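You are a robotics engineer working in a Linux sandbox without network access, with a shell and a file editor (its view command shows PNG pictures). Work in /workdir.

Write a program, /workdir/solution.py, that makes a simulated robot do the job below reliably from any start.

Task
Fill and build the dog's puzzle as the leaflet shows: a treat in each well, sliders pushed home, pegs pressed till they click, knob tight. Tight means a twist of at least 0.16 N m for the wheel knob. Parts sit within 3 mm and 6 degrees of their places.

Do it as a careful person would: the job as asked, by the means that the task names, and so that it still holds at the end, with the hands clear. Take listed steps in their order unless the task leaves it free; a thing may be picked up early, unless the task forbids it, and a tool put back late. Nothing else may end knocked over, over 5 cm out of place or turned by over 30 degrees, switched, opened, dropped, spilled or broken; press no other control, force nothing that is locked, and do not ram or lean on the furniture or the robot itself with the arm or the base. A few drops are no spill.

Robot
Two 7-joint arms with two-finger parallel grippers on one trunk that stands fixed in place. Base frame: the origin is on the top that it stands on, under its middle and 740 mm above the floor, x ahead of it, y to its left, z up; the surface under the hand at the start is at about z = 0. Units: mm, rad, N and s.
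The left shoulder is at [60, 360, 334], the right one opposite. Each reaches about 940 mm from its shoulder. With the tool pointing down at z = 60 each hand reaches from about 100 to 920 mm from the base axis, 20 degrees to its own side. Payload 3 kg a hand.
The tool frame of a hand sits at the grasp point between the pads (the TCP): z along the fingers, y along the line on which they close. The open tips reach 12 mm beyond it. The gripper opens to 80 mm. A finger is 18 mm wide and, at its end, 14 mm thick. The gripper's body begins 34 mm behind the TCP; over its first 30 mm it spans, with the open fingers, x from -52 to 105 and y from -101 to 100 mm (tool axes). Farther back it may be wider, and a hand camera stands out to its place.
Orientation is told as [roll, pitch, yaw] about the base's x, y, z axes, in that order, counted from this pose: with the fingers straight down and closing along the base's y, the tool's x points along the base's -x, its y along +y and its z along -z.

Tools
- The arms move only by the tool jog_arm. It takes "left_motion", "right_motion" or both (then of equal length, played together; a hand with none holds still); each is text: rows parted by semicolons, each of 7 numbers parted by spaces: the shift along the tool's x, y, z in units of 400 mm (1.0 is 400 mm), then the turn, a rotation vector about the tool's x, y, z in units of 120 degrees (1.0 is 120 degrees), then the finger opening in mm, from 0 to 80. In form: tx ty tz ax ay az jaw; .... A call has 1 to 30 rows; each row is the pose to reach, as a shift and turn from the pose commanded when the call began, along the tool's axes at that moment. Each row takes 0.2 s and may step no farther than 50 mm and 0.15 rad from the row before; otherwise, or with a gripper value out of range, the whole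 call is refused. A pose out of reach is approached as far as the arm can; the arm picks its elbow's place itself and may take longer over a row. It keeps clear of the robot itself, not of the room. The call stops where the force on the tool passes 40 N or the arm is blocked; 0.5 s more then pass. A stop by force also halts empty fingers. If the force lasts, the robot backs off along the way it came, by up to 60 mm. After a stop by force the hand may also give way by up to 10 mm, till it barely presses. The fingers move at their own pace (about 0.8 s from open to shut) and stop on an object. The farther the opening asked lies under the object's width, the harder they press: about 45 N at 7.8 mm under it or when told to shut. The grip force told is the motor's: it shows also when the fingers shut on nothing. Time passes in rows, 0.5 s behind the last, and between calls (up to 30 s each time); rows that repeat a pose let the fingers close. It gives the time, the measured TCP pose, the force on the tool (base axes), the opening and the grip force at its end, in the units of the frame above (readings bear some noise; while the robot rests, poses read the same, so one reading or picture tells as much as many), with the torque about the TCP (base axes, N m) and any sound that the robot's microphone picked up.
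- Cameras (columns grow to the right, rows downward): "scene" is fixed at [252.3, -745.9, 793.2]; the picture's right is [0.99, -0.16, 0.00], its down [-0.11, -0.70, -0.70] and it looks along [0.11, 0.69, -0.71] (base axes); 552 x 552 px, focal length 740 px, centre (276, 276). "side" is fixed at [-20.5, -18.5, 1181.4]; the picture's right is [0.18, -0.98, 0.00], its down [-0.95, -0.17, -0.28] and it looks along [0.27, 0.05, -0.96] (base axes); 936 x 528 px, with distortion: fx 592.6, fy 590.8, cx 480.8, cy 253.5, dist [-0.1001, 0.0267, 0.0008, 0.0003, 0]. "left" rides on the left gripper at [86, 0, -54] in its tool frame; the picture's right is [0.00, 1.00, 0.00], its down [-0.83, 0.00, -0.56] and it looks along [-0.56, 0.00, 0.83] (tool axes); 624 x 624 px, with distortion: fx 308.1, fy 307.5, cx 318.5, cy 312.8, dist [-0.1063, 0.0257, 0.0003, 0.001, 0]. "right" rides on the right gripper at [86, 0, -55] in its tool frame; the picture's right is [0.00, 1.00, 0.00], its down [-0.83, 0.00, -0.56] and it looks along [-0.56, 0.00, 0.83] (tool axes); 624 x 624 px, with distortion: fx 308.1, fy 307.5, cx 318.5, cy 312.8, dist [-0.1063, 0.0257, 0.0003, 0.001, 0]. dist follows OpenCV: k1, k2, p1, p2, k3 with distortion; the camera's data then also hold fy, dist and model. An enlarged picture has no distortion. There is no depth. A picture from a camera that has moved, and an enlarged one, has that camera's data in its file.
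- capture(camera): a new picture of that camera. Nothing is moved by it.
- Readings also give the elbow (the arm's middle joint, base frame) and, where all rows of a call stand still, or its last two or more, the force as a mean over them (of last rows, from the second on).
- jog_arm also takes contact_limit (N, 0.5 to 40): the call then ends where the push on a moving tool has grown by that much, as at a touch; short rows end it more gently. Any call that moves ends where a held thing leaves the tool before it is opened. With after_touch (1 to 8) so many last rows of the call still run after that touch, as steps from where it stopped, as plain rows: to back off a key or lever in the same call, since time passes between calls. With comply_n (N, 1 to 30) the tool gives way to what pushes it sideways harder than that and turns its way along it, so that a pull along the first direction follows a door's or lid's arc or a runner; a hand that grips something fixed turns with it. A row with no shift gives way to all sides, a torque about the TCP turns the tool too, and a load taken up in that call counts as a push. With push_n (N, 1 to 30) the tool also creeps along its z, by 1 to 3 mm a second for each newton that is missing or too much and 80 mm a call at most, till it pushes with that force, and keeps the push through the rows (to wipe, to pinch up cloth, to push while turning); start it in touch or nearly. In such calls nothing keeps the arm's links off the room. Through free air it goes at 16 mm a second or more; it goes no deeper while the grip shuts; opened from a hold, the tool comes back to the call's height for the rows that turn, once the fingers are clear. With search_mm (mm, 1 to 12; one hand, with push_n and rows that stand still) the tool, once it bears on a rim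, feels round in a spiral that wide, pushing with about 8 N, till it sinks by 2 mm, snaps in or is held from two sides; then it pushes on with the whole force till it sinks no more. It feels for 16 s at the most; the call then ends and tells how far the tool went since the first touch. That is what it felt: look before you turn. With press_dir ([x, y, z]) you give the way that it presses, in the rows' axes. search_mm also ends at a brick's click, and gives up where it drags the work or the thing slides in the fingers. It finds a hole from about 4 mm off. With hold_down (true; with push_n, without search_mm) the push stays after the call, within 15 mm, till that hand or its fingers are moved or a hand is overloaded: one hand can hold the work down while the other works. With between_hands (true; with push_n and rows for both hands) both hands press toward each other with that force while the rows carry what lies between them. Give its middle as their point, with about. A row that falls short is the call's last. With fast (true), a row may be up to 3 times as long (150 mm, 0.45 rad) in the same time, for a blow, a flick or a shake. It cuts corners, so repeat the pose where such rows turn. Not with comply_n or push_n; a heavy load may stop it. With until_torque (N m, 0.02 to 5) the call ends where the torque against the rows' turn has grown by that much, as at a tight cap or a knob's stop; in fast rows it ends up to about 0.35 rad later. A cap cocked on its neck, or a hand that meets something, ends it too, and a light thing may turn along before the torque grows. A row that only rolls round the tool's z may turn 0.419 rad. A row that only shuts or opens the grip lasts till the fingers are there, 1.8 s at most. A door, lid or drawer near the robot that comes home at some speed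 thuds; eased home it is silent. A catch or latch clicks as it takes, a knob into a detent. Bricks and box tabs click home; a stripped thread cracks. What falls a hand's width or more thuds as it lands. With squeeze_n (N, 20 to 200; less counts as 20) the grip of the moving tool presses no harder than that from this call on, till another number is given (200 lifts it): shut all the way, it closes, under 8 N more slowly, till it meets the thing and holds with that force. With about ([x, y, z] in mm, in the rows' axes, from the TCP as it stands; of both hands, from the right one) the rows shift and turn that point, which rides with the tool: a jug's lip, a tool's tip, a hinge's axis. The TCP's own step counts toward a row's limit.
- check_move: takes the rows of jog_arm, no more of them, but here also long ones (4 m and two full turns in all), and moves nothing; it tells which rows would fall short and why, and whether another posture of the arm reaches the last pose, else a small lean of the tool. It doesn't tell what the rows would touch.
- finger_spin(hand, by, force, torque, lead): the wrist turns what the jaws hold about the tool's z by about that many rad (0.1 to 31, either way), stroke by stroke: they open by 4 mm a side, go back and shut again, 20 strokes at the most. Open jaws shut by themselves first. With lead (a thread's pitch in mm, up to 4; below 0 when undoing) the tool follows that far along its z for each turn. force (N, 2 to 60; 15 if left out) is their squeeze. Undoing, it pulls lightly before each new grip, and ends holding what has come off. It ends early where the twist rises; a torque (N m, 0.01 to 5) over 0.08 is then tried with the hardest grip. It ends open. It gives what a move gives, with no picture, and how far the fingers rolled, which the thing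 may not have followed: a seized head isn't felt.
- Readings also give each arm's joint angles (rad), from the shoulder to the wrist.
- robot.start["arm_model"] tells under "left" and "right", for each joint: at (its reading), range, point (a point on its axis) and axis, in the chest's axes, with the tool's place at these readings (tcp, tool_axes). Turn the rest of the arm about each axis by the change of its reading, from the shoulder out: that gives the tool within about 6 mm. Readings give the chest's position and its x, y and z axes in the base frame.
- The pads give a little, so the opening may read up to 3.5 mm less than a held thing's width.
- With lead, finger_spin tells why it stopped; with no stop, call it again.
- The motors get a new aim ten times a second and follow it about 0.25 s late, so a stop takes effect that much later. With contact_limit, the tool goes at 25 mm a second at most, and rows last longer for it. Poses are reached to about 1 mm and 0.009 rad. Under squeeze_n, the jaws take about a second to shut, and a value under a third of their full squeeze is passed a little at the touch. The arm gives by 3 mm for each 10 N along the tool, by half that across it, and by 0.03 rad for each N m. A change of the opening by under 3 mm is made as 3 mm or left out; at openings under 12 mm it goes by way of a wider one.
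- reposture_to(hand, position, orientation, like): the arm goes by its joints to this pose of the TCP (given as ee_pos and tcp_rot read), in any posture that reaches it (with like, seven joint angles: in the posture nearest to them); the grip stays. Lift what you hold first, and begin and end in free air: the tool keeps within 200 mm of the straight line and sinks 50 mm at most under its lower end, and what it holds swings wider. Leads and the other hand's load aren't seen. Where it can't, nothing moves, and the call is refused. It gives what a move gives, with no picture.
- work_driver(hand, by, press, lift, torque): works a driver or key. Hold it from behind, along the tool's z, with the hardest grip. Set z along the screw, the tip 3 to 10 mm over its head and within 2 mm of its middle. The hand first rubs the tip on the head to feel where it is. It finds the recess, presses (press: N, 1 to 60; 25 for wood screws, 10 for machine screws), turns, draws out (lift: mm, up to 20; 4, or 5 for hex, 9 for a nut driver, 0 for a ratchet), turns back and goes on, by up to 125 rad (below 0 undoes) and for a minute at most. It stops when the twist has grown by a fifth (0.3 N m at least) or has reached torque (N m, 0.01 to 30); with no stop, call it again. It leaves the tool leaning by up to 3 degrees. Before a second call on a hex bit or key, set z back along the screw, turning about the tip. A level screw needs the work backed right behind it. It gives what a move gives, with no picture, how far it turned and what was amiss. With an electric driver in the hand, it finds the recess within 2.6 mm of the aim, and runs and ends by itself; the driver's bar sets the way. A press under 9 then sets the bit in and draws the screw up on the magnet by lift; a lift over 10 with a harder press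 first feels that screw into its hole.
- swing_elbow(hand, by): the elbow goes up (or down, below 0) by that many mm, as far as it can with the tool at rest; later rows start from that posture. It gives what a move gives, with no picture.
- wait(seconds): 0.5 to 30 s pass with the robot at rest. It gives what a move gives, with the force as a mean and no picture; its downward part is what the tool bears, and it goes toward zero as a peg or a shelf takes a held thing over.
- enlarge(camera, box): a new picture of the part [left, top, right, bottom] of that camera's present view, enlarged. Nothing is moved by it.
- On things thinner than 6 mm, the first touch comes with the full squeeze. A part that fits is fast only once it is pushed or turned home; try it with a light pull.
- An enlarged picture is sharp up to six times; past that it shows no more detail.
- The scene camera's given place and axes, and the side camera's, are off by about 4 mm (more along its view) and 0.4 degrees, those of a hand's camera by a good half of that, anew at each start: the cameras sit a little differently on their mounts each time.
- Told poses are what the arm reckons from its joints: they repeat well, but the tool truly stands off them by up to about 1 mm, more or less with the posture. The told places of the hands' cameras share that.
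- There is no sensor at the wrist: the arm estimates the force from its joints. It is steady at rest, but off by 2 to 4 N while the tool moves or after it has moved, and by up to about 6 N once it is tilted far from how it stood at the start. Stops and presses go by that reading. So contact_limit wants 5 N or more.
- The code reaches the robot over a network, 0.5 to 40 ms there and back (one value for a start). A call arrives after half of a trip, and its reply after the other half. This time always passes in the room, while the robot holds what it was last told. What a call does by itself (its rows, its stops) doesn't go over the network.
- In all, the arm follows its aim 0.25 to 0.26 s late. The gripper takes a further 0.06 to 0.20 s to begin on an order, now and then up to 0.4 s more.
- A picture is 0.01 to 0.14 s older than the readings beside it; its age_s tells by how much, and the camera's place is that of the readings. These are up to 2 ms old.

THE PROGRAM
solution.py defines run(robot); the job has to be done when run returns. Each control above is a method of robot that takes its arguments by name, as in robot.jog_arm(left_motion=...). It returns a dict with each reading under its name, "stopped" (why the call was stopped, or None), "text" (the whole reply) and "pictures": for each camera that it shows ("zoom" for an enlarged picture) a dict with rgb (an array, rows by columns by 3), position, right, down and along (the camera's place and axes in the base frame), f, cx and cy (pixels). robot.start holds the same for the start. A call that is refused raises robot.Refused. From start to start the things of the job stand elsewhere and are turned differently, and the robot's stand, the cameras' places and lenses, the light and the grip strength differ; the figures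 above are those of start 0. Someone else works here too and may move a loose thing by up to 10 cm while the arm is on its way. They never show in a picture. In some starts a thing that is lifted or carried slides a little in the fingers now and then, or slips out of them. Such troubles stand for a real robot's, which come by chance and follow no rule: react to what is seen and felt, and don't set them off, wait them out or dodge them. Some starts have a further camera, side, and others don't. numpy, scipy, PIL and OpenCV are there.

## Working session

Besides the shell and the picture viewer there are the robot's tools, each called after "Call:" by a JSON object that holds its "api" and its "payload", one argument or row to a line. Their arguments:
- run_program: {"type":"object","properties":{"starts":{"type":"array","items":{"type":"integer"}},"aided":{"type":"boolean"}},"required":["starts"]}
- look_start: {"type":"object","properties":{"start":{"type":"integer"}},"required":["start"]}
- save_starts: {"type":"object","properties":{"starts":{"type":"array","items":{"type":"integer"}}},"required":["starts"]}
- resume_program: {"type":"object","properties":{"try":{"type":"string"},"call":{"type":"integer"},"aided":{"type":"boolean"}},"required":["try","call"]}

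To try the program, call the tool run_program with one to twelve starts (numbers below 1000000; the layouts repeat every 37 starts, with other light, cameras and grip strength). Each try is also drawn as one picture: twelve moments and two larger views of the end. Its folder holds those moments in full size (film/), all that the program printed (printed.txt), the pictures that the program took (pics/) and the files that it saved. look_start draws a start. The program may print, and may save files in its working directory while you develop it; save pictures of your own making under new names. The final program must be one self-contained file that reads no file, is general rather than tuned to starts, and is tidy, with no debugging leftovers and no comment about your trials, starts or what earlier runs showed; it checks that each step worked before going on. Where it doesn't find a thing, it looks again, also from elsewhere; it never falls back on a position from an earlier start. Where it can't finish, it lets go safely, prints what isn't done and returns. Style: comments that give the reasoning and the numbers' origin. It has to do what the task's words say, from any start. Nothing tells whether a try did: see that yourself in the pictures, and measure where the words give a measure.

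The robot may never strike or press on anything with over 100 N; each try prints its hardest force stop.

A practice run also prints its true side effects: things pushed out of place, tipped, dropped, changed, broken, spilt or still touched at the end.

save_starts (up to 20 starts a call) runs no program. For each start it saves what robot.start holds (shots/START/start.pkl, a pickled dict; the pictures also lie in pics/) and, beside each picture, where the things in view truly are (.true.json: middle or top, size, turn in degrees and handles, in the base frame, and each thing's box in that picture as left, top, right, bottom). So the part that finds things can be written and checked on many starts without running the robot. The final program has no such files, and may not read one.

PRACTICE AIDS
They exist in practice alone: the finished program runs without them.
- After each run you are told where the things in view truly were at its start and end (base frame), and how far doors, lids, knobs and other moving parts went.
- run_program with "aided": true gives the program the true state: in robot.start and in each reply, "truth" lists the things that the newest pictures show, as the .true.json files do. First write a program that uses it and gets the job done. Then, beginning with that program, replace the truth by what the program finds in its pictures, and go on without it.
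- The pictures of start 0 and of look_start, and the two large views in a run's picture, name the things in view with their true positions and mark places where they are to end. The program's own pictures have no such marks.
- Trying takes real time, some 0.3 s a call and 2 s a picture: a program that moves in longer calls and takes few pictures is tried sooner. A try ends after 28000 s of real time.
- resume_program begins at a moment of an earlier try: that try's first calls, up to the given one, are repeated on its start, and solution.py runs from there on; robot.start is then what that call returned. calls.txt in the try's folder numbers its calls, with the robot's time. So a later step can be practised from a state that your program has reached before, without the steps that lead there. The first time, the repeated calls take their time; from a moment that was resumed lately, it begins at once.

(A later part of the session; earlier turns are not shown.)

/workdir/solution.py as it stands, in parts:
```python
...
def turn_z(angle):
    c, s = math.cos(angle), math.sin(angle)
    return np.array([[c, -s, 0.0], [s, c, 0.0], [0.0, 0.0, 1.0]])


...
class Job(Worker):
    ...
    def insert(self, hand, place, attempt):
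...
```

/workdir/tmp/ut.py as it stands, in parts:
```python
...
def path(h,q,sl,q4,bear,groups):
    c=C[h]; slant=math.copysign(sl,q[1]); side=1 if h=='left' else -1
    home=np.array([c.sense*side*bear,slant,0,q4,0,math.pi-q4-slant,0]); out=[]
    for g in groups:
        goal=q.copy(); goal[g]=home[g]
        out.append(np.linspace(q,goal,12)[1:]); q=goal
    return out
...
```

Call:
{"api": "run_program", "payload": {
  "starts": [1000,1001,1002,1003,1004,1005],
  "aided": false
}}

```text
start 1000: the program ran to its end; ended at 718 s after 540 calls; force stops 1, the hardest at 40 N; side effects: none; picture: runs/046_start1000/film.png
truly, at the start (base frame, mm): puzzle board middle [424.0, -146.0, 37.0], turned 93.0 degrees; round dog treat middle [259.0, -33.0, 8.0], turned 102.0 degrees; round dog treat middle [212.0, 256.0, 8.0], turned 18.0 degrees; round dog treat middle [438.0, 69.0, 8.0], turned -86.0 degrees; round dog treat middle [98.0, 88.0, 8.0], turned -178.0 degrees; round dog treat middle [197.0, 76.0, 8.0], turned -42.0 degrees; round dog treat middle [115.0, 215.0, 8.0], turned -63.0 degrees; round dog treat middle [205.0, -127.0, 8.0], turned -42.0 degrees; round dog treat middle [280.0, 195.0, 11.0], turned -96.0 degrees; window wheel middle [526.0, 98.0, 11.0], turned -83.0 degrees; wheel collar middle [585.0, 196.0, 5.0], turned 162.0 degrees; puzzle slider middle [151.0, -170.0, 14.0], turned 84.0 degrees; puzzle slider middle [248.0, -190.0, 14.0], turned -161.0 degrees; red cone middle [261.0, -585.0, 21.0], turned -5.0 degrees; yellow cone middle [411.0, -442.0, 21.0], turned -172.0 degrees; blue cone middle [298.0, -506.0, 21.0], turned -25.0 degrees
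truly, at the end (base frame, mm): puzzle board middle [420.0, -144.0, 37.0], turned 92.0 degrees; round dog treat middle [350.0, -146.0, 16.0], turned 162.0 degrees; round dog treat middle [488.0, -196.0, 16.0], turned 2.0 degrees; round dog treat middle [397.0, -171.0, 16.0], turned -116.0 degrees; round dog treat middle [484.0, -142.0, 16.0], turned 13.0 degrees; round dog treat middle [395.0, -119.0, 16.0], turned -12.0 degrees; round dog treat middle [483.0, -87.0, 16.0], turned -118.0 degrees; window wheel middle [380.0, -144.0, 42.0], turned 89.0 degrees; wheel collar middle [380.0, -144.0, 58.0], turned 160.0 degrees; puzzle slider middle [354.0, -28.0, 45.0], turned 92.0 degrees; puzzle slider middle [362.0, -264.0, 45.0], turned -88.0 degrees; red cone middle [487.0, -195.0, 45.0], turned 39.0 degrees; yellow cone middle [484.0, -141.0, 45.0], turned -79.0 degrees; blue cone middle [482.0, -87.0, 45.0], turned 50.0 degrees; wheel knob middle [380.0, -145.0, 72.0], turned -125.0 degrees; stop peg middle [424.0, -25.0, 35.0], turned 95.0 degrees
treat 8: the treat slipped out of the fingers
knob: the knob stays 2.3 mm above its seat
yellow cone: the yellow cone slipped out of the fingers
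The puzzle is filled and built.

start 1001: the program ran to its end; ended at 709 s after 546 calls; force stops 1, the hardest at 40 N; side effects: none; picture: runs/046_start1001/film.png
truly, at the start (base frame, mm): puzzle board middle [355.0, -122.0, 37.0], turned -87.0 degrees; round dog treat middle [513.0, 141.0, 17.0], turned -33.0 degrees; round dog treat middle [141.0, 116.0, 8.0], turned 117.0 degrees; round dog treat middle [173.0, -66.0, 8.0], turned -64.0 degrees; round dog treat middle [367.0, 288.0, 8.0], turned -101.0 degrees; round dog treat middle [487.0, 209.0, 8.0], turned 98.0 degrees; round dog treat middle [85.0, -117.0, 8.0], turned -19.0 degrees; round dog treat middle [383.0, 219.0, 8.0], turned 44.0 degrees; round dog treat middle [157.0, -165.0, 8.0], turned -150.0 degrees; window wheel middle [416.0, 116.0, 11.0], turned -91.0 degrees; wheel collar middle [511.0, 147.0, 5.0], turned -124.0 degrees; puzzle slider middle [205.0, -342.0, 14.0], turned 92.0 degrees; puzzle slider middle [504.0, -481.0, 14.0], turned -121.0 degrees; red cone middle [489.0, -339.0, 21.0], turned 93.0 degrees; yellow cone middle [340.0, -516.0, 21.0], turned -112.0 degrees; blue cone middle [402.0, -491.0, 21.0], turned -10.0 degrees
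truly, at the end (base frame, mm): puzzle board middle [354.0, -121.0, 37.0], turned -86.0 degrees; round dog treat middle [380.0, -146.0, 16.0], turned 13.0 degrees; round dog treat middle [408.0, 1.0, 16.0], turned 57.0 degrees; round dog treat middle [288.0, -69.0, 16.0], turned -49.0 degrees; round dog treat middle [424.0, -234.0, 16.0], turned -160.0 degrees; round dog treat middle [425.0, -116.0, 16.0], turned 53.0 degrees; round dog treat middle [294.0, -178.0, 16.0], turned -4.0 degrees; round dog treat middle [377.0, -92.0, 16.0], turned -30.0 degrees; round dog treat middle [290.0, -124.0, 16.0], turned -120.0 degrees; window wheel middle [394.0, -118.0, 42.0], turned -86.0 degrees; wheel collar middle [394.0, -118.0, 58.0], turned -139.0 degrees; puzzle slider middle [425.0, -235.0, 45.0], turned 93.0 degrees; puzzle slider middle [409.0, 1.0, 45.0], turned -87.0 degrees; red cone middle [287.0, -71.0, 45.0], turned 63.0 degrees; yellow cone middle [290.0, -125.0, 45.0], turned -37.0 degrees; blue cone middle [294.0, -179.0, 45.0], turned 126.0 degrees
The puzzle is filled and built.

start 1002: the program ran to its end; ended at 713 s after 536 calls; force stops 1, the hardest at 40 N; side effects: none; picture: runs/046_start1002/film.png
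truly, at the start (base frame, mm): puzzle board middle [401.0, -50.0, 37.0], turned -87.0 degrees; round dog treat middle [405.0, 430.0, 8.0], turned 5.0 degrees; round dog treat middle [179.0, 157.0, 8.0], turned 87.0 degrees; round dog treat middle [270.0, 203.0, 8.0], turned 100.0 degrees; round dog treat middle [568.0, 54.0, 8.0], turned -133.0 degrees; round dog treat middle [339.0, 193.0, 16.0], turned -136.0 degrees; round dog treat middle [305.0, 374.0, 16.0], turned 89.0 degrees; round dog treat middle [544.0, 188.0, 8.0], turned -167.0 degrees; round dog treat middle [510.0, 148.0, 8.0], turned 95.0 degrees; window wheel middle [617.0, 315.0, 11.0], turned -101.0 degrees; wheel collar middle [590.0, 192.0, 5.0], turned 90.0 degrees; puzzle slider middle [200.0, -210.0, 14.0], turned -172.0 degrees; puzzle slider middle [340.0, -347.0, 14.0], turned 1.0 degrees; red cone middle [571.0, -230.0, 21.0], turned -81.0 degrees; yellow cone middle [185.0, -306.0, 21.0], turned 155.0 degrees; blue cone middle [244.0, -83.0, 21.0], turned 156.0 degrees
truly, at the end (base frame, mm): puzzle board middle [400.0, -47.0, 37.0], turned -87.0 degrees; round dog treat middle [337.0, -51.0, 16.0], turned -71.0 degrees; round dog treat middle [456.0, 73.0, 16.0], turned 56.0 degrees; round dog treat middle [334.0, 3.0, 16.0], turned -169.0 degrees; round dog treat middle [471.0, -43.0, 16.0], turned -133.0 degrees; round dog treat middle [469.0, -163.0, 16.0], turned -180.0 degrees; round dog treat middle [340.0, -105.0, 16.0], turned -177.0 degrees; round dog treat middle [424.0, -18.0, 16.0], turned 162.0 degrees; round dog treat middle [427.0, -73.0, 16.0], turned 110.0 degrees; window wheel middle [440.0, -45.0, 42.0], turned -86.0 degrees; wheel collar middle [439.0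, -45.0, 58.0], turned 44.0 degrees; puzzle slider middle [470.0, -162.0, 45.0], turned -87.0 degrees; puzzle slider middle [457.0, 74.0, 45.0], turned -87.0 degrees; red cone middle [334.0, 4.0, 45.0], turned -36.0 degrees; yellow cone middle [336.0, -51.0, 45.0], turned 50.0 degrees; blue cone middle [340.0, -104.0, 45.0], turned 171.0 degrees
wheel: the wheel stays 41.4 mm above its seat
The puzzle is filled and built.

start 1003: the program ran to its end; ended at 760 s after 566 calls; force stops 0; side effects: none; picture: runs/046_start1003/film.png
truly, at the start (base frame, mm): puzzle board middle [388.0, -30.0, 37.0], turned -90.0 degrees; round dog treat middle [137.0, 134.0, 8.0], turned -4.0 degrees; round dog treat middle [246.0, 232.0, 8.0], turned -10.0 degrees; round dog treat middle [192.0, 295.0, 8.0], turned 152.0 degrees; round dog treat middle [287.0, 163.0, 8.0], turned -47.0 degrees; round dog treat middle [369.0, 319.0, 16.0], turned 116.0 degrees; round dog treat middle [176.0, -38.0, 8.0], turned 39.0 degrees; round dog treat middle [543.0, 108.0, 8.0], turned -174.0 degrees; round dog treat middle [537.0, -81.0, 8.0], turned 96.0 degrees; window wheel middle [477.0, 254.0, 11.0], turned 97.0 degrees; wheel collar middle [570.0, 372.0, 5.0], turned -171.0 degrees; puzzle slider middle [288.0, -360.0, 14.0], turned 104.0 degrees; puzzle slider middle [153.0, -249.0, 14.0], turned -17.0 degrees; red cone middle [327.0, -441.0, 21.0], turned -41.0 degrees; yellow cone middle [209.0, -175.0, 21.0], turned 131.0 degrees; blue cone middle [300.0, -289.0, 21.0], turned -62.0 degrees
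truly, at the end (base frame, mm): puzzle board middle [385.0, -18.0, 37.0], turned -87.0 degrees; round dog treat middle [453.0, -133.0, 16.0], turned -62.0 degrees; round dog treat middle [322.0, -22.0, 16.0], turned -52.0 degrees; round dog treat middle [324.0, -75.0, 16.0], turned -86.0 degrees; round dog treat middle [443.0, 102.0, 16.0], turned -75.0 degrees; round dog treat middle [319.0, 33.0, 16.0], turned 118.0 degrees; round dog treat middle [409.0, 10.0, 16.0], turned 72.0 degrees; round dog treat middle [456.0, -14.0, 16.0], turned -156.0 degrees; round dog treat middle [410.0, -44.0, 16.0], turned 39.0 degrees; window wheel middle [426.0, -17.0, 42.0], turned -87.0 degrees; wheel collar middle [425.0, -17.0, 58.0], turned 145.0 degrees; puzzle slider middle [442.0, 102.0, 45.0], turned 93.0 degrees; puzzle slider middle [453.0, -133.0, 45.0], turned 93.0 degrees; red cone middle [319.0, 33.0, 45.0], turned 49.0 degrees; yellow cone middle [321.0, -21.0, 45.0], turned 161.0 degrees; blue cone middle [323.0, -75.0, 45.0], turned -61.0 degrees
second slider: the left hand can't come down there
The puzzle is filled and built.

start 1004: the program ran to its end; ended at 735 s after 558 calls; force stops 0; side effects: none; picture: runs/046_start1004/film.png
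truly, at the start (base frame, mm): puzzle board middle [334.0, -189.0, 37.0], turned -2.0 degrees; round dog treat middle [330.0, 188.0, 16.0], turned 17.0 degrees; round dog treat middle [311.0, 45.0, 8.0], turned 105.0 degrees; round dog treat middle [560.0, -49.0, 8.0], turned 176.0 degrees; round dog treat middle [229.0, 222.0, 8.0], turned -152.0 degrees; round dog treat middle [253.0, -8.0, 8.0], turned 0.0 degrees; round dog treat middle [403.0, -31.0, 8.0], turned 144.0 degrees; round dog treat middle [574.0, 112.0, 8.0], turned 75.0 degrees; round dog treat middle [121.0, 127.0, 8.0], turned -88.0 degrees; window wheel middle [463.0, 59.0, 11.0], turned -97.0 degrees; wheel collar middle [510.0, -50.0, 5.0], turned -90.0 degrees; puzzle slider middle [391.0, -478.0, 14.0], turned 77.0 degrees; puzzle slider middle [570.0, -316.0, 14.0], turned -163.0 degrees; red cone middle [174.0, -509.0, 21.0], turned 103.0 degrees; yellow cone middle [442.0, -540.0, 21.0], turned 101.0 degrees; blue cone middle [277.0, -381.0, 21.0], turned -39.0 degrees
truly, at the end (base frame, mm): puzzle board middle [332.0, -188.0, 37.0], turned -1.0 degrees; round dog treat middle [277.0, -250.0, 16.0], turned -147.0 degrees; round dog treat middle [334.0, -117.0, 16.0], turned 90.0 degrees; round dog treat middle [452.0, -129.0, 16.0], turned -176.0 degrees; round dog treat middle [384.0, -254.0, 16.0], turned -32.0 degrees; round dog treat middle [216.0, -123.0, 16.0], turned -4.0 degrees; round dog treat middle [359.0, -164.0, 16.0], turned 177.0 degrees; round dog treat middle [307.0, -162.0, 16.0], turned 4.0 degrees; window wheel middle [334.0, -149.0, 42.0], turned -1.0 degrees; wheel collar middle [333.0, -148.0, 58.0], turned -107.0 degrees; puzzle slider middle [216.0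, -122.0, 45.0], turned -2.0 degrees; puzzle slider middle [452.0, -129.0, 45.0], turned 179.0 degrees; red cone middle [276.0, -250.0, 45.0], turned 117.0 degrees; yellow cone middle [331.0, -252.0, 45.0], turned 161.0 degrees; blue cone middle [385.0, -254.0, 45.0], turned -9.0 degrees; wheel knob middle [333.0, -148.0, 72.0], turned -141.0 degrees
treat 4: the fingers stopped at 1 mm, not on the treat
first slider: the slider stays 3.9 mm above its seat
The puzzle is filled and built.

start 1005: the program ran to its end; ended at 690 s after 546 calls; force stops 0; side effects: none; picture: runs/046_start1005/film.png
truly, at the start (base frame, mm): puzzle board middle [388.0, 70.0, 37.0], turned -90.0 degrees; round dog treat middle [326.0, 361.0, 16.0], turned 22.0 degrees; round dog treat middle [219.0, 375.0, 8.0], turned 18.0 degrees; round dog treat middle [540.0, 472.0, 8.0], turned 0.0 degrees; round dog treat middle [456.0, 305.0, 8.0], turned -104.0 degrees; round dog treat middle [198.0, 186.0, 8.0], turned -55.0 degrees; round dog treat middle [530.0, 528.0, 8.0], turned 10.0 degrees; round dog treat middle [558.0, 24.0, 8.0], turned -110.0 degrees; round dog treat middle [210.0, 116.0, 8.0], turned -8.0 degrees; window wheel middle [634.0, 409.0, 11.0], turned -168.0 degrees; wheel collar middle [535.0, 75.0, 5.0], turned -146.0 degrees; puzzle slider middle [203.0, -25.0, 14.0], turned -21.0 degrees; puzzle slider middle [278.0, -180.0, 14.0], turned 93.0 degrees; red cone middle [383.0, -344.0, 21.0], turned -120.0 degrees; yellow cone middle [79.0, -205.0, 21.0], turned 22.0 degrees; blue cone middle [572.0, -44.0, 21.0], turned 106.0 degrees
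truly, at the end (base frame, mm): puzzle board middle [386.0, 71.0, 37.0], turned -90.0 degrees; round dog treat middle [323.0, 71.0, 16.0], turned 54.0 degrees; round dog treat middle [323.0, 17.0, 16.0], turned 154.0 degrees; round dog treat middle [410.0, 44.0, 16.0], turned -1.0 degrees; round dog treat middle [322.0, 125.0, 16.0], turned -100.0 degrees; round dog treat middle [450.0, -48.0, 16.0], turned -100.0 degrees; round dog treat middle [411.0, 98.0, 16.0], turned -64.0 degrees; round dog treat middle [457.0, 71.0, 16.0], turned -95.0 degrees; round dog treat middle [449.0, 189.0, 16.0], turned -37.0 degrees; window wheel middle [426.0, 71.0, 42.0], turned -90.0 degrees; wheel collar middle [426.0, 71.0, 58.0], turned -162.0 degrees; puzzle slider middle [450.0, 189.0, 45.0], turned 90.0 degrees; puzzle slider middle [449.0, -47.0, 45.0], turned 90.0 degrees; red cone middle [323.0, 125.0, 45.0], turned -135.0 degrees; yellow cone middle [322.0, 71.0, 45.0], turned -98.0 degrees; blue cone middle [322.0, 17.0, 45.0], turned 76.0 degrees
treat 1: the treat is no longer where it was seen
first peg: the peg slipped out of the fingers
The puzzle is filled and built.
```

View /workdir/runs/046_start1000/film.png

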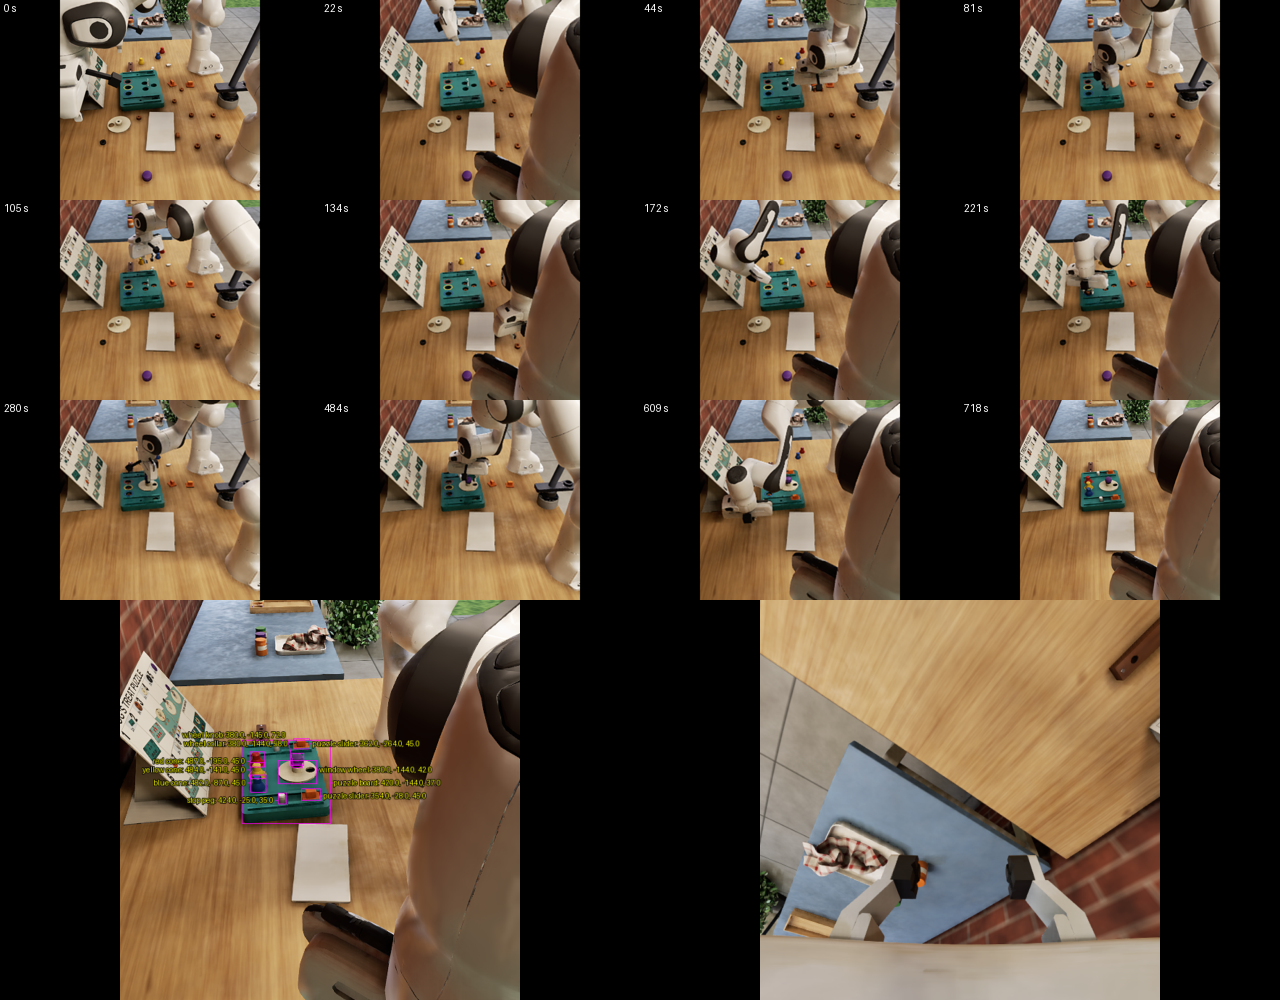

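```bash
cd /workdir; ls runs/046_start1000 runs/046_start1000/film; ls runs/046_start1000/pics | tail -5; tail -3 runs/046_start1000/calls.txt; ls tmp/*.py dev/ | tr '\n' ' '
```

```text
runs/046_start1000:
calls.txt
film
film.png
pics
printed.txt
solution.py

runs/046_start1000/film:
00_0s.png
01_22s.png
02_44s.png
03_81s.png
04_105s.png
05_134s.png
06_172s.png
07_221s.png
08_280s.png
09_484s.png
10_609s.png
11_718s.png
582_zoom.png
583_right.json
583_right.png
584_zoom.json
584_zoom.png
538 715.8 s jog_arm
539 715.9 s check_move
540 718.2 s jog_arm
tmp/a.py tmp/cl.py tmp/e1.py tmp/e2.py tmp/e3.py tmp/e4.py tmp/e40.py tmp/e41.py tmp/e42.py tmp/e43.py tmp/e44.py tmp/e45.py tmp/e5.py tmp/ed.py tmp/ed1.py tmp/k1.py tmp/k10.py tmp/k11.py tmp/k12.py tmp/k13.py tmp/k14.py tmp/k15.py tmp/k16.py tmp/k17.py tmp/k18.py tmp/k2.py tmp/k20.py tmp/k21.py tmp/k22.py tmp/k23.py tmp/k24.py tmp/k3.py tmp/k4.py tmp/k5.py tmp/k6.py tmp/k7.py tmp/k8.py tmp/k9.py tmp/kn.py tmp/m1.py tmp/m10.py tmp/m11.py tmp/m2.py tmp/m3.py tmp/m4.py tmp/m5.py tmp/m6.py tmp/m7.py tmp/m8.py tmp/m9.py tmp/mont.py tmp/p1.py tmp/p2.py tmp/p3.py tmp/p4.py tmp/pics.py tmp/pk.py tmp/pm.py tmp/px.py tmp/solution_clean_0910.py tmp/t1.py tmp/t10.py tmp/t11.py tmp/t12.py tmp/t2.py tmp/t3.py tmp/t4.py tmp/t5.py tmp/t6.py tmp/t7.py tmp/t8.py tmp/t9.py tmp/tk.py tmp/truth.py tmp/u1.py tmp/u10.py tmp/u2.py tmp/u3.py tmp/u4.py tmp/u5.py tmp/u6.py tmp/u7.py tmp/u8.py tmp/u9.py tmp/ut.py tmp/ut2.py tmp/ut3.py tmp/ut4.py tmp/vz.py tmp/vz0.py  dev/: build.sh m_flip.py m_flip2.py m_survey.py t_cramp.py t_drop.py t_knob.py t_nudge.py t_off.py t_peg.py t_probe.py t_read.py t_roll.py t_twist.py t_ut.py wrap.py x1.py x2.py x3.py x4.py xlib.py xsurvey.py xutil.py 
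```

```bash
cd /workdir && cat > tmp/endview.py <<'E'
import sys,glob,cv2,numpy as np,os
tiles=[]
for d in sorted(glob.glob('runs/%s_start*'%sys.argv[1])):
    P=sorted(glob.glob(d+'/pics/*_left.png')+glob.glob(d+'/pics/*_right.png'),key=lambda p:int(os.path.basename(p).split('_')[0]))
    im=cv2.imread(P[-1]); im=cv2.resize(im[0:470,77:547],(520,520),interpolation=cv2.INTER_CUBIC)
    cv2.putText(im,d.split('_start')[1],(8,28),0,0.9,(255,255,255),2); tiles.append(im)
while len(tiles)%3: tiles.append(np.zeros_like(tiles[0]))
cv2.imwrite('tmp/end.png',np.vstack([np.hstack(tiles[i:i+3]) for i in range(0,len(tiles),3)]))
E
python3 tmp/endview.py 046; cat src/c_shapes.py | sed -n '/^class Place/,$p' | head -90
```

```text
(no output)
```

View /workdir/tmp/end.png

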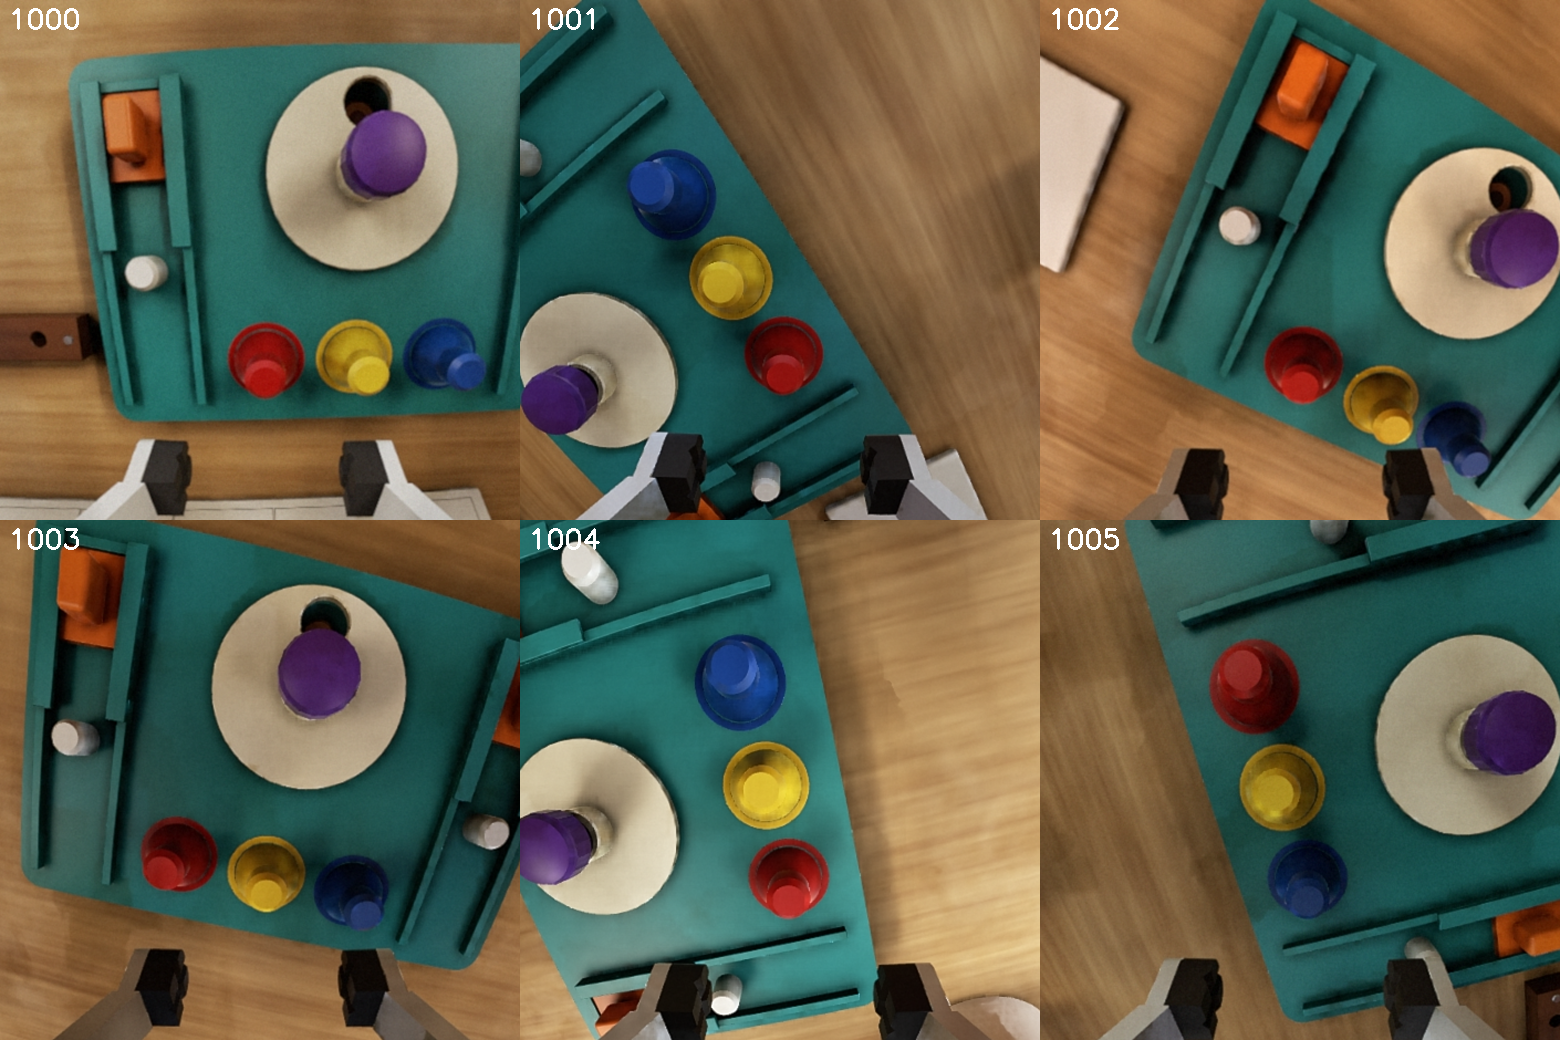

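```bash
cd /workdir && grep -n -A28 "^PLACES" solution.py | head -50; grep -n -E "^(POST|WINDOW|SLIDER_HOME|WELL|BOARD_TOP|CHANNEL|WELLS)[A-Z_, ]* =" solution.py
```

```text
989:PLACES = leaflet_places()
990-
991-
992-def centroid(mask):
993-    moments = cv2.moments(mask, True)
994-    return np.array([moments["m10"], moments["m01"]]) / max(moments["m00"], 1)
995-
996-
997-def patch_near(view, kind, guess):
998-    """The pixels of a kind's colours round the guess, following their middle a little way."""
999-    scale, centre = view.scale(guess), view.project(guess)
1000-    size = np.ones((max(1, round(scale)),) * 2, np.uint8)
1001-    mask = cv2.morphologyEx(made_of(view.labels, *kind.materials), cv2.MORPH_OPEN, size)
1002-    reach = np.linalg.norm(kind.shape.hull, axis=1).max() + 2
1003-    for slack in (6, 3, 1):
1004-        disc = np.zeros_like(mask)
1005-        cv2.circle(disc, [int(value) for value in centre], int((reach + slack) * scale), 1, -1)
1006-        patch = mask & disc
1007-        centre = centroid(patch) if patch.any() else centre
1008-    return patch
1009-
1010-
1011-def overlap(outline, patch):
1012-    return cv2.countNonZero(outline & patch) / max(cv2.countNonZero(outline | patch), 1)
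1013-
1014-
1015-def fit_window(view, pose, covers=()):
1016-    """The wheel's turn shows in so few edge points that it is fitted apart from its place."""
1017-    return fit([view], WHEEL, pose, swings(0.1 * UP), (8,), covers)
484:BOARD_TOP = 31.0
485:WELL_FLOOR = 8.5
486:POST = (0.0, 40.0)
487:POST_TOP = 75.0
490:CHANNELS = (-118.0, 118.0)  # x of the sliders' channels, which run along the board's y
491:SLIDER_HOME, PEG_HOLE = 62.0, -8.0  # y in a channel
492:WELLS = WHEEL_WELLS + [(x, SLIDER_HOME) for x in CHANNELS] + list(CONE_WELLS.values())
493:WINDOW = 34.0  # from the wheel's middle to its window's, along the wheel's y
```

```bash
cd /workdir && sed -n 484,495p solution.py; cat > tmp/tol.py <<'E'
# usage: lines "start | bx by byaw | t x y, ... | other name x y [yaw], ..."
import sys,numpy as np,math
sys.path.insert(0,'/workdir'); import solution as S
H={}
for p in S.PLACES: H.setdefault(p.kind.name,[]).append(p.home[:2])
K={'t':'treat','w':'wheel','c':'collar','k':'knob','s':'slider','p':'peg','r':'red cone','y':'yellow cone','b':'blue cone'}
for line in sys.stdin:
    if not line.strip(): continue
    n,b,rest=line.split('|'); bx,by,a=map(float,b.split())
    items=[(x.split()[0],np.array(list(map(float,x.split()[1:3]))),x.split()[3:]) for x in rest.split(',')]
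    def errs(a):
        R=S.turn_z(math.radians(a))[:2,:2]
        return [min(np.linalg.norm(R.T@(p-[bx,by])-h) for h in H[K[k]]) for k,p,_ in items]
    # the told turn is rounded to a degree: take the one within that rounding that suits the fixed parts
    fixed=[k in 'wcksp' for k,_,_ in items]
    a=min(np.arange(a-.5,a+.51,.05),key=lambda a:sum(e*e for e,f in zip(errs(a),fixed) if f))
    e=errs(a); out={}
    for (k,_,y),v in zip(items,e): out[k]=max(out.get(k,0),round(float(v),1))
    print(n,out,'turns',[round((float(y[0])-a+90)%180-90,1) if k=='s' else round((float(y[0])-a+180)%360-180,1) for k,_,y in items if y])
E
python3 tmp/tol.py <<'E'
1000|420 -144 92|t 350 -146,t 488 -196,t 397 -171,t 484 -142,t 395 -119,t 483 -87,w 380 -144 89,c 380 -144,s 354 -28 92,s 362 -264 -88,r 487 -195,y 484 -141,b 482 -87,k 380 -145,p 424 -25
1001|354 -121 -86|t 380 -146,t 408 1,t 288 -69,t 424 -234,t 425 -116,t 294 -178,t 377 -92,t 290 -124,w 394 -118 -86,c 394 -118,s 425 -235 93,s 409 1 -87,r 287 -71,y 290 -125,b 294 -179
1002|400 -47 -87|t 337 -51,t 456 73,t 334 3,t 471 -43,t 469 -163,t 340 -105,t 424 -18,t 427 -73,w 440 -45 -86,c 439 -45,s 470 -162 -87,s 457 74 -87,r 334 4,y 336 -51,b 340 -104
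1003|385 -18 -87|t 453 -133,t 322 -22,t 324 -75,t 443 102,t 319 33,t 409 10,t 456 -14,t 410 -44,w 426 -17 -87,c 425 -17,s 442 102 93,s 453 -133 93,r 319 33,y 321 -21,b 323 -75
1004|332 -188 -1|t 277 -250,t 334 -117,t 452 -129,t 384 -254,t 216 -123,t 359 -164,t 307 -162,w 334 -149 -1,c 333 -148,s 216 -122 -2,s 452 -129 179,r 276 -250,y 331 -252,b 385 -254,k 333 -148
1005|386 71 -90|t 323 71,t 323 17,t 410 44,t 322 125,t 450 -48,t 411 98,t 457 71,t 449 189,w 426 71 -90,c 426 71,s 450 189 90,s 449 -47 90,r 323 125,y 322 71,b 322 17
E
```

```text
BOARD_TOP = 31.0
WELL_FLOOR = 8.5
POST = (0.0, 40.0)
POST_TOP = 75.0
CONE_WELLS = {"red": (-54.0, -64.0), "yellow": (0.0, -64.0), "blue": (54.0, -64.0)}
WHEEL_WELLS = [(0.0, 71.0), (-26.8, 24.5), (26.8, 24.5)]
CHANNELS = (-118.0, 118.0)  # x of the sliders' channels, which run along the board's y
SLIDER_HOME, PEG_HOLE = 62.0, -8.0  # y in a channel
WELLS = WHEEL_WELLS + [(x, SLIDER_HOME) for x in CHANNELS] + list(CONE_WELLS.values())
WINDOW = 34.0  # from the wheel's middle to its window's, along the wheel's y


1000 {'t': 2.3, 'w': 1.3, 'c': 1.3, 's': 0.3, 'r': 1.6, 'y': 1.0, 'b': 1.1, 'k': 0.3, 'p': 0.9} turns [np.float64(-2.8), np.float64(0.2), np.float64(0.2)]
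1001 {'t': 2.8, 'w': 0.3, 'c': 0.3, 's': 1.3, 'r': 0.6, 'y': 0.3, 'b': 0.3} turns [np.float64(0.2), np.float64(-0.8), np.float64(-0.8)]
1002 {'t': 1.7, 'w': 0.1, 'c': 1.0, 's': 1.9, 'r': 0.9, 'y': 0.6, 'b': 1.1} turns [np.float64(1.0), np.float64(-0.0), np.float64(-0.0)]
1003 {'t': 1.5, 'w': 1.3, 'c': 0.7, 's': 0.9, 'r': 0.3, 'y': 0.2, 'b': 0.5} turns [np.float64(0.5), np.float64(0.5), np.float64(0.5)]
1004 {'t': 1.4, 'w': 1.4, 'c': 0, 's': 1.0, 'r': 0.7, 'y': 0.7, 'b': 0.9, 'k': 0} turns [np.float64(0.5), np.float64(-0.5), np.float64(0.5)]
1005 {'t': 2.5, 'w': 0.1, 'c': 0.1, 's': 1.7, 'r': 0.9, 'y': 0.2, 'b': 0.2} turns [np.float64(0.2), np.float64(0.2), np.float64(0.2)]
```

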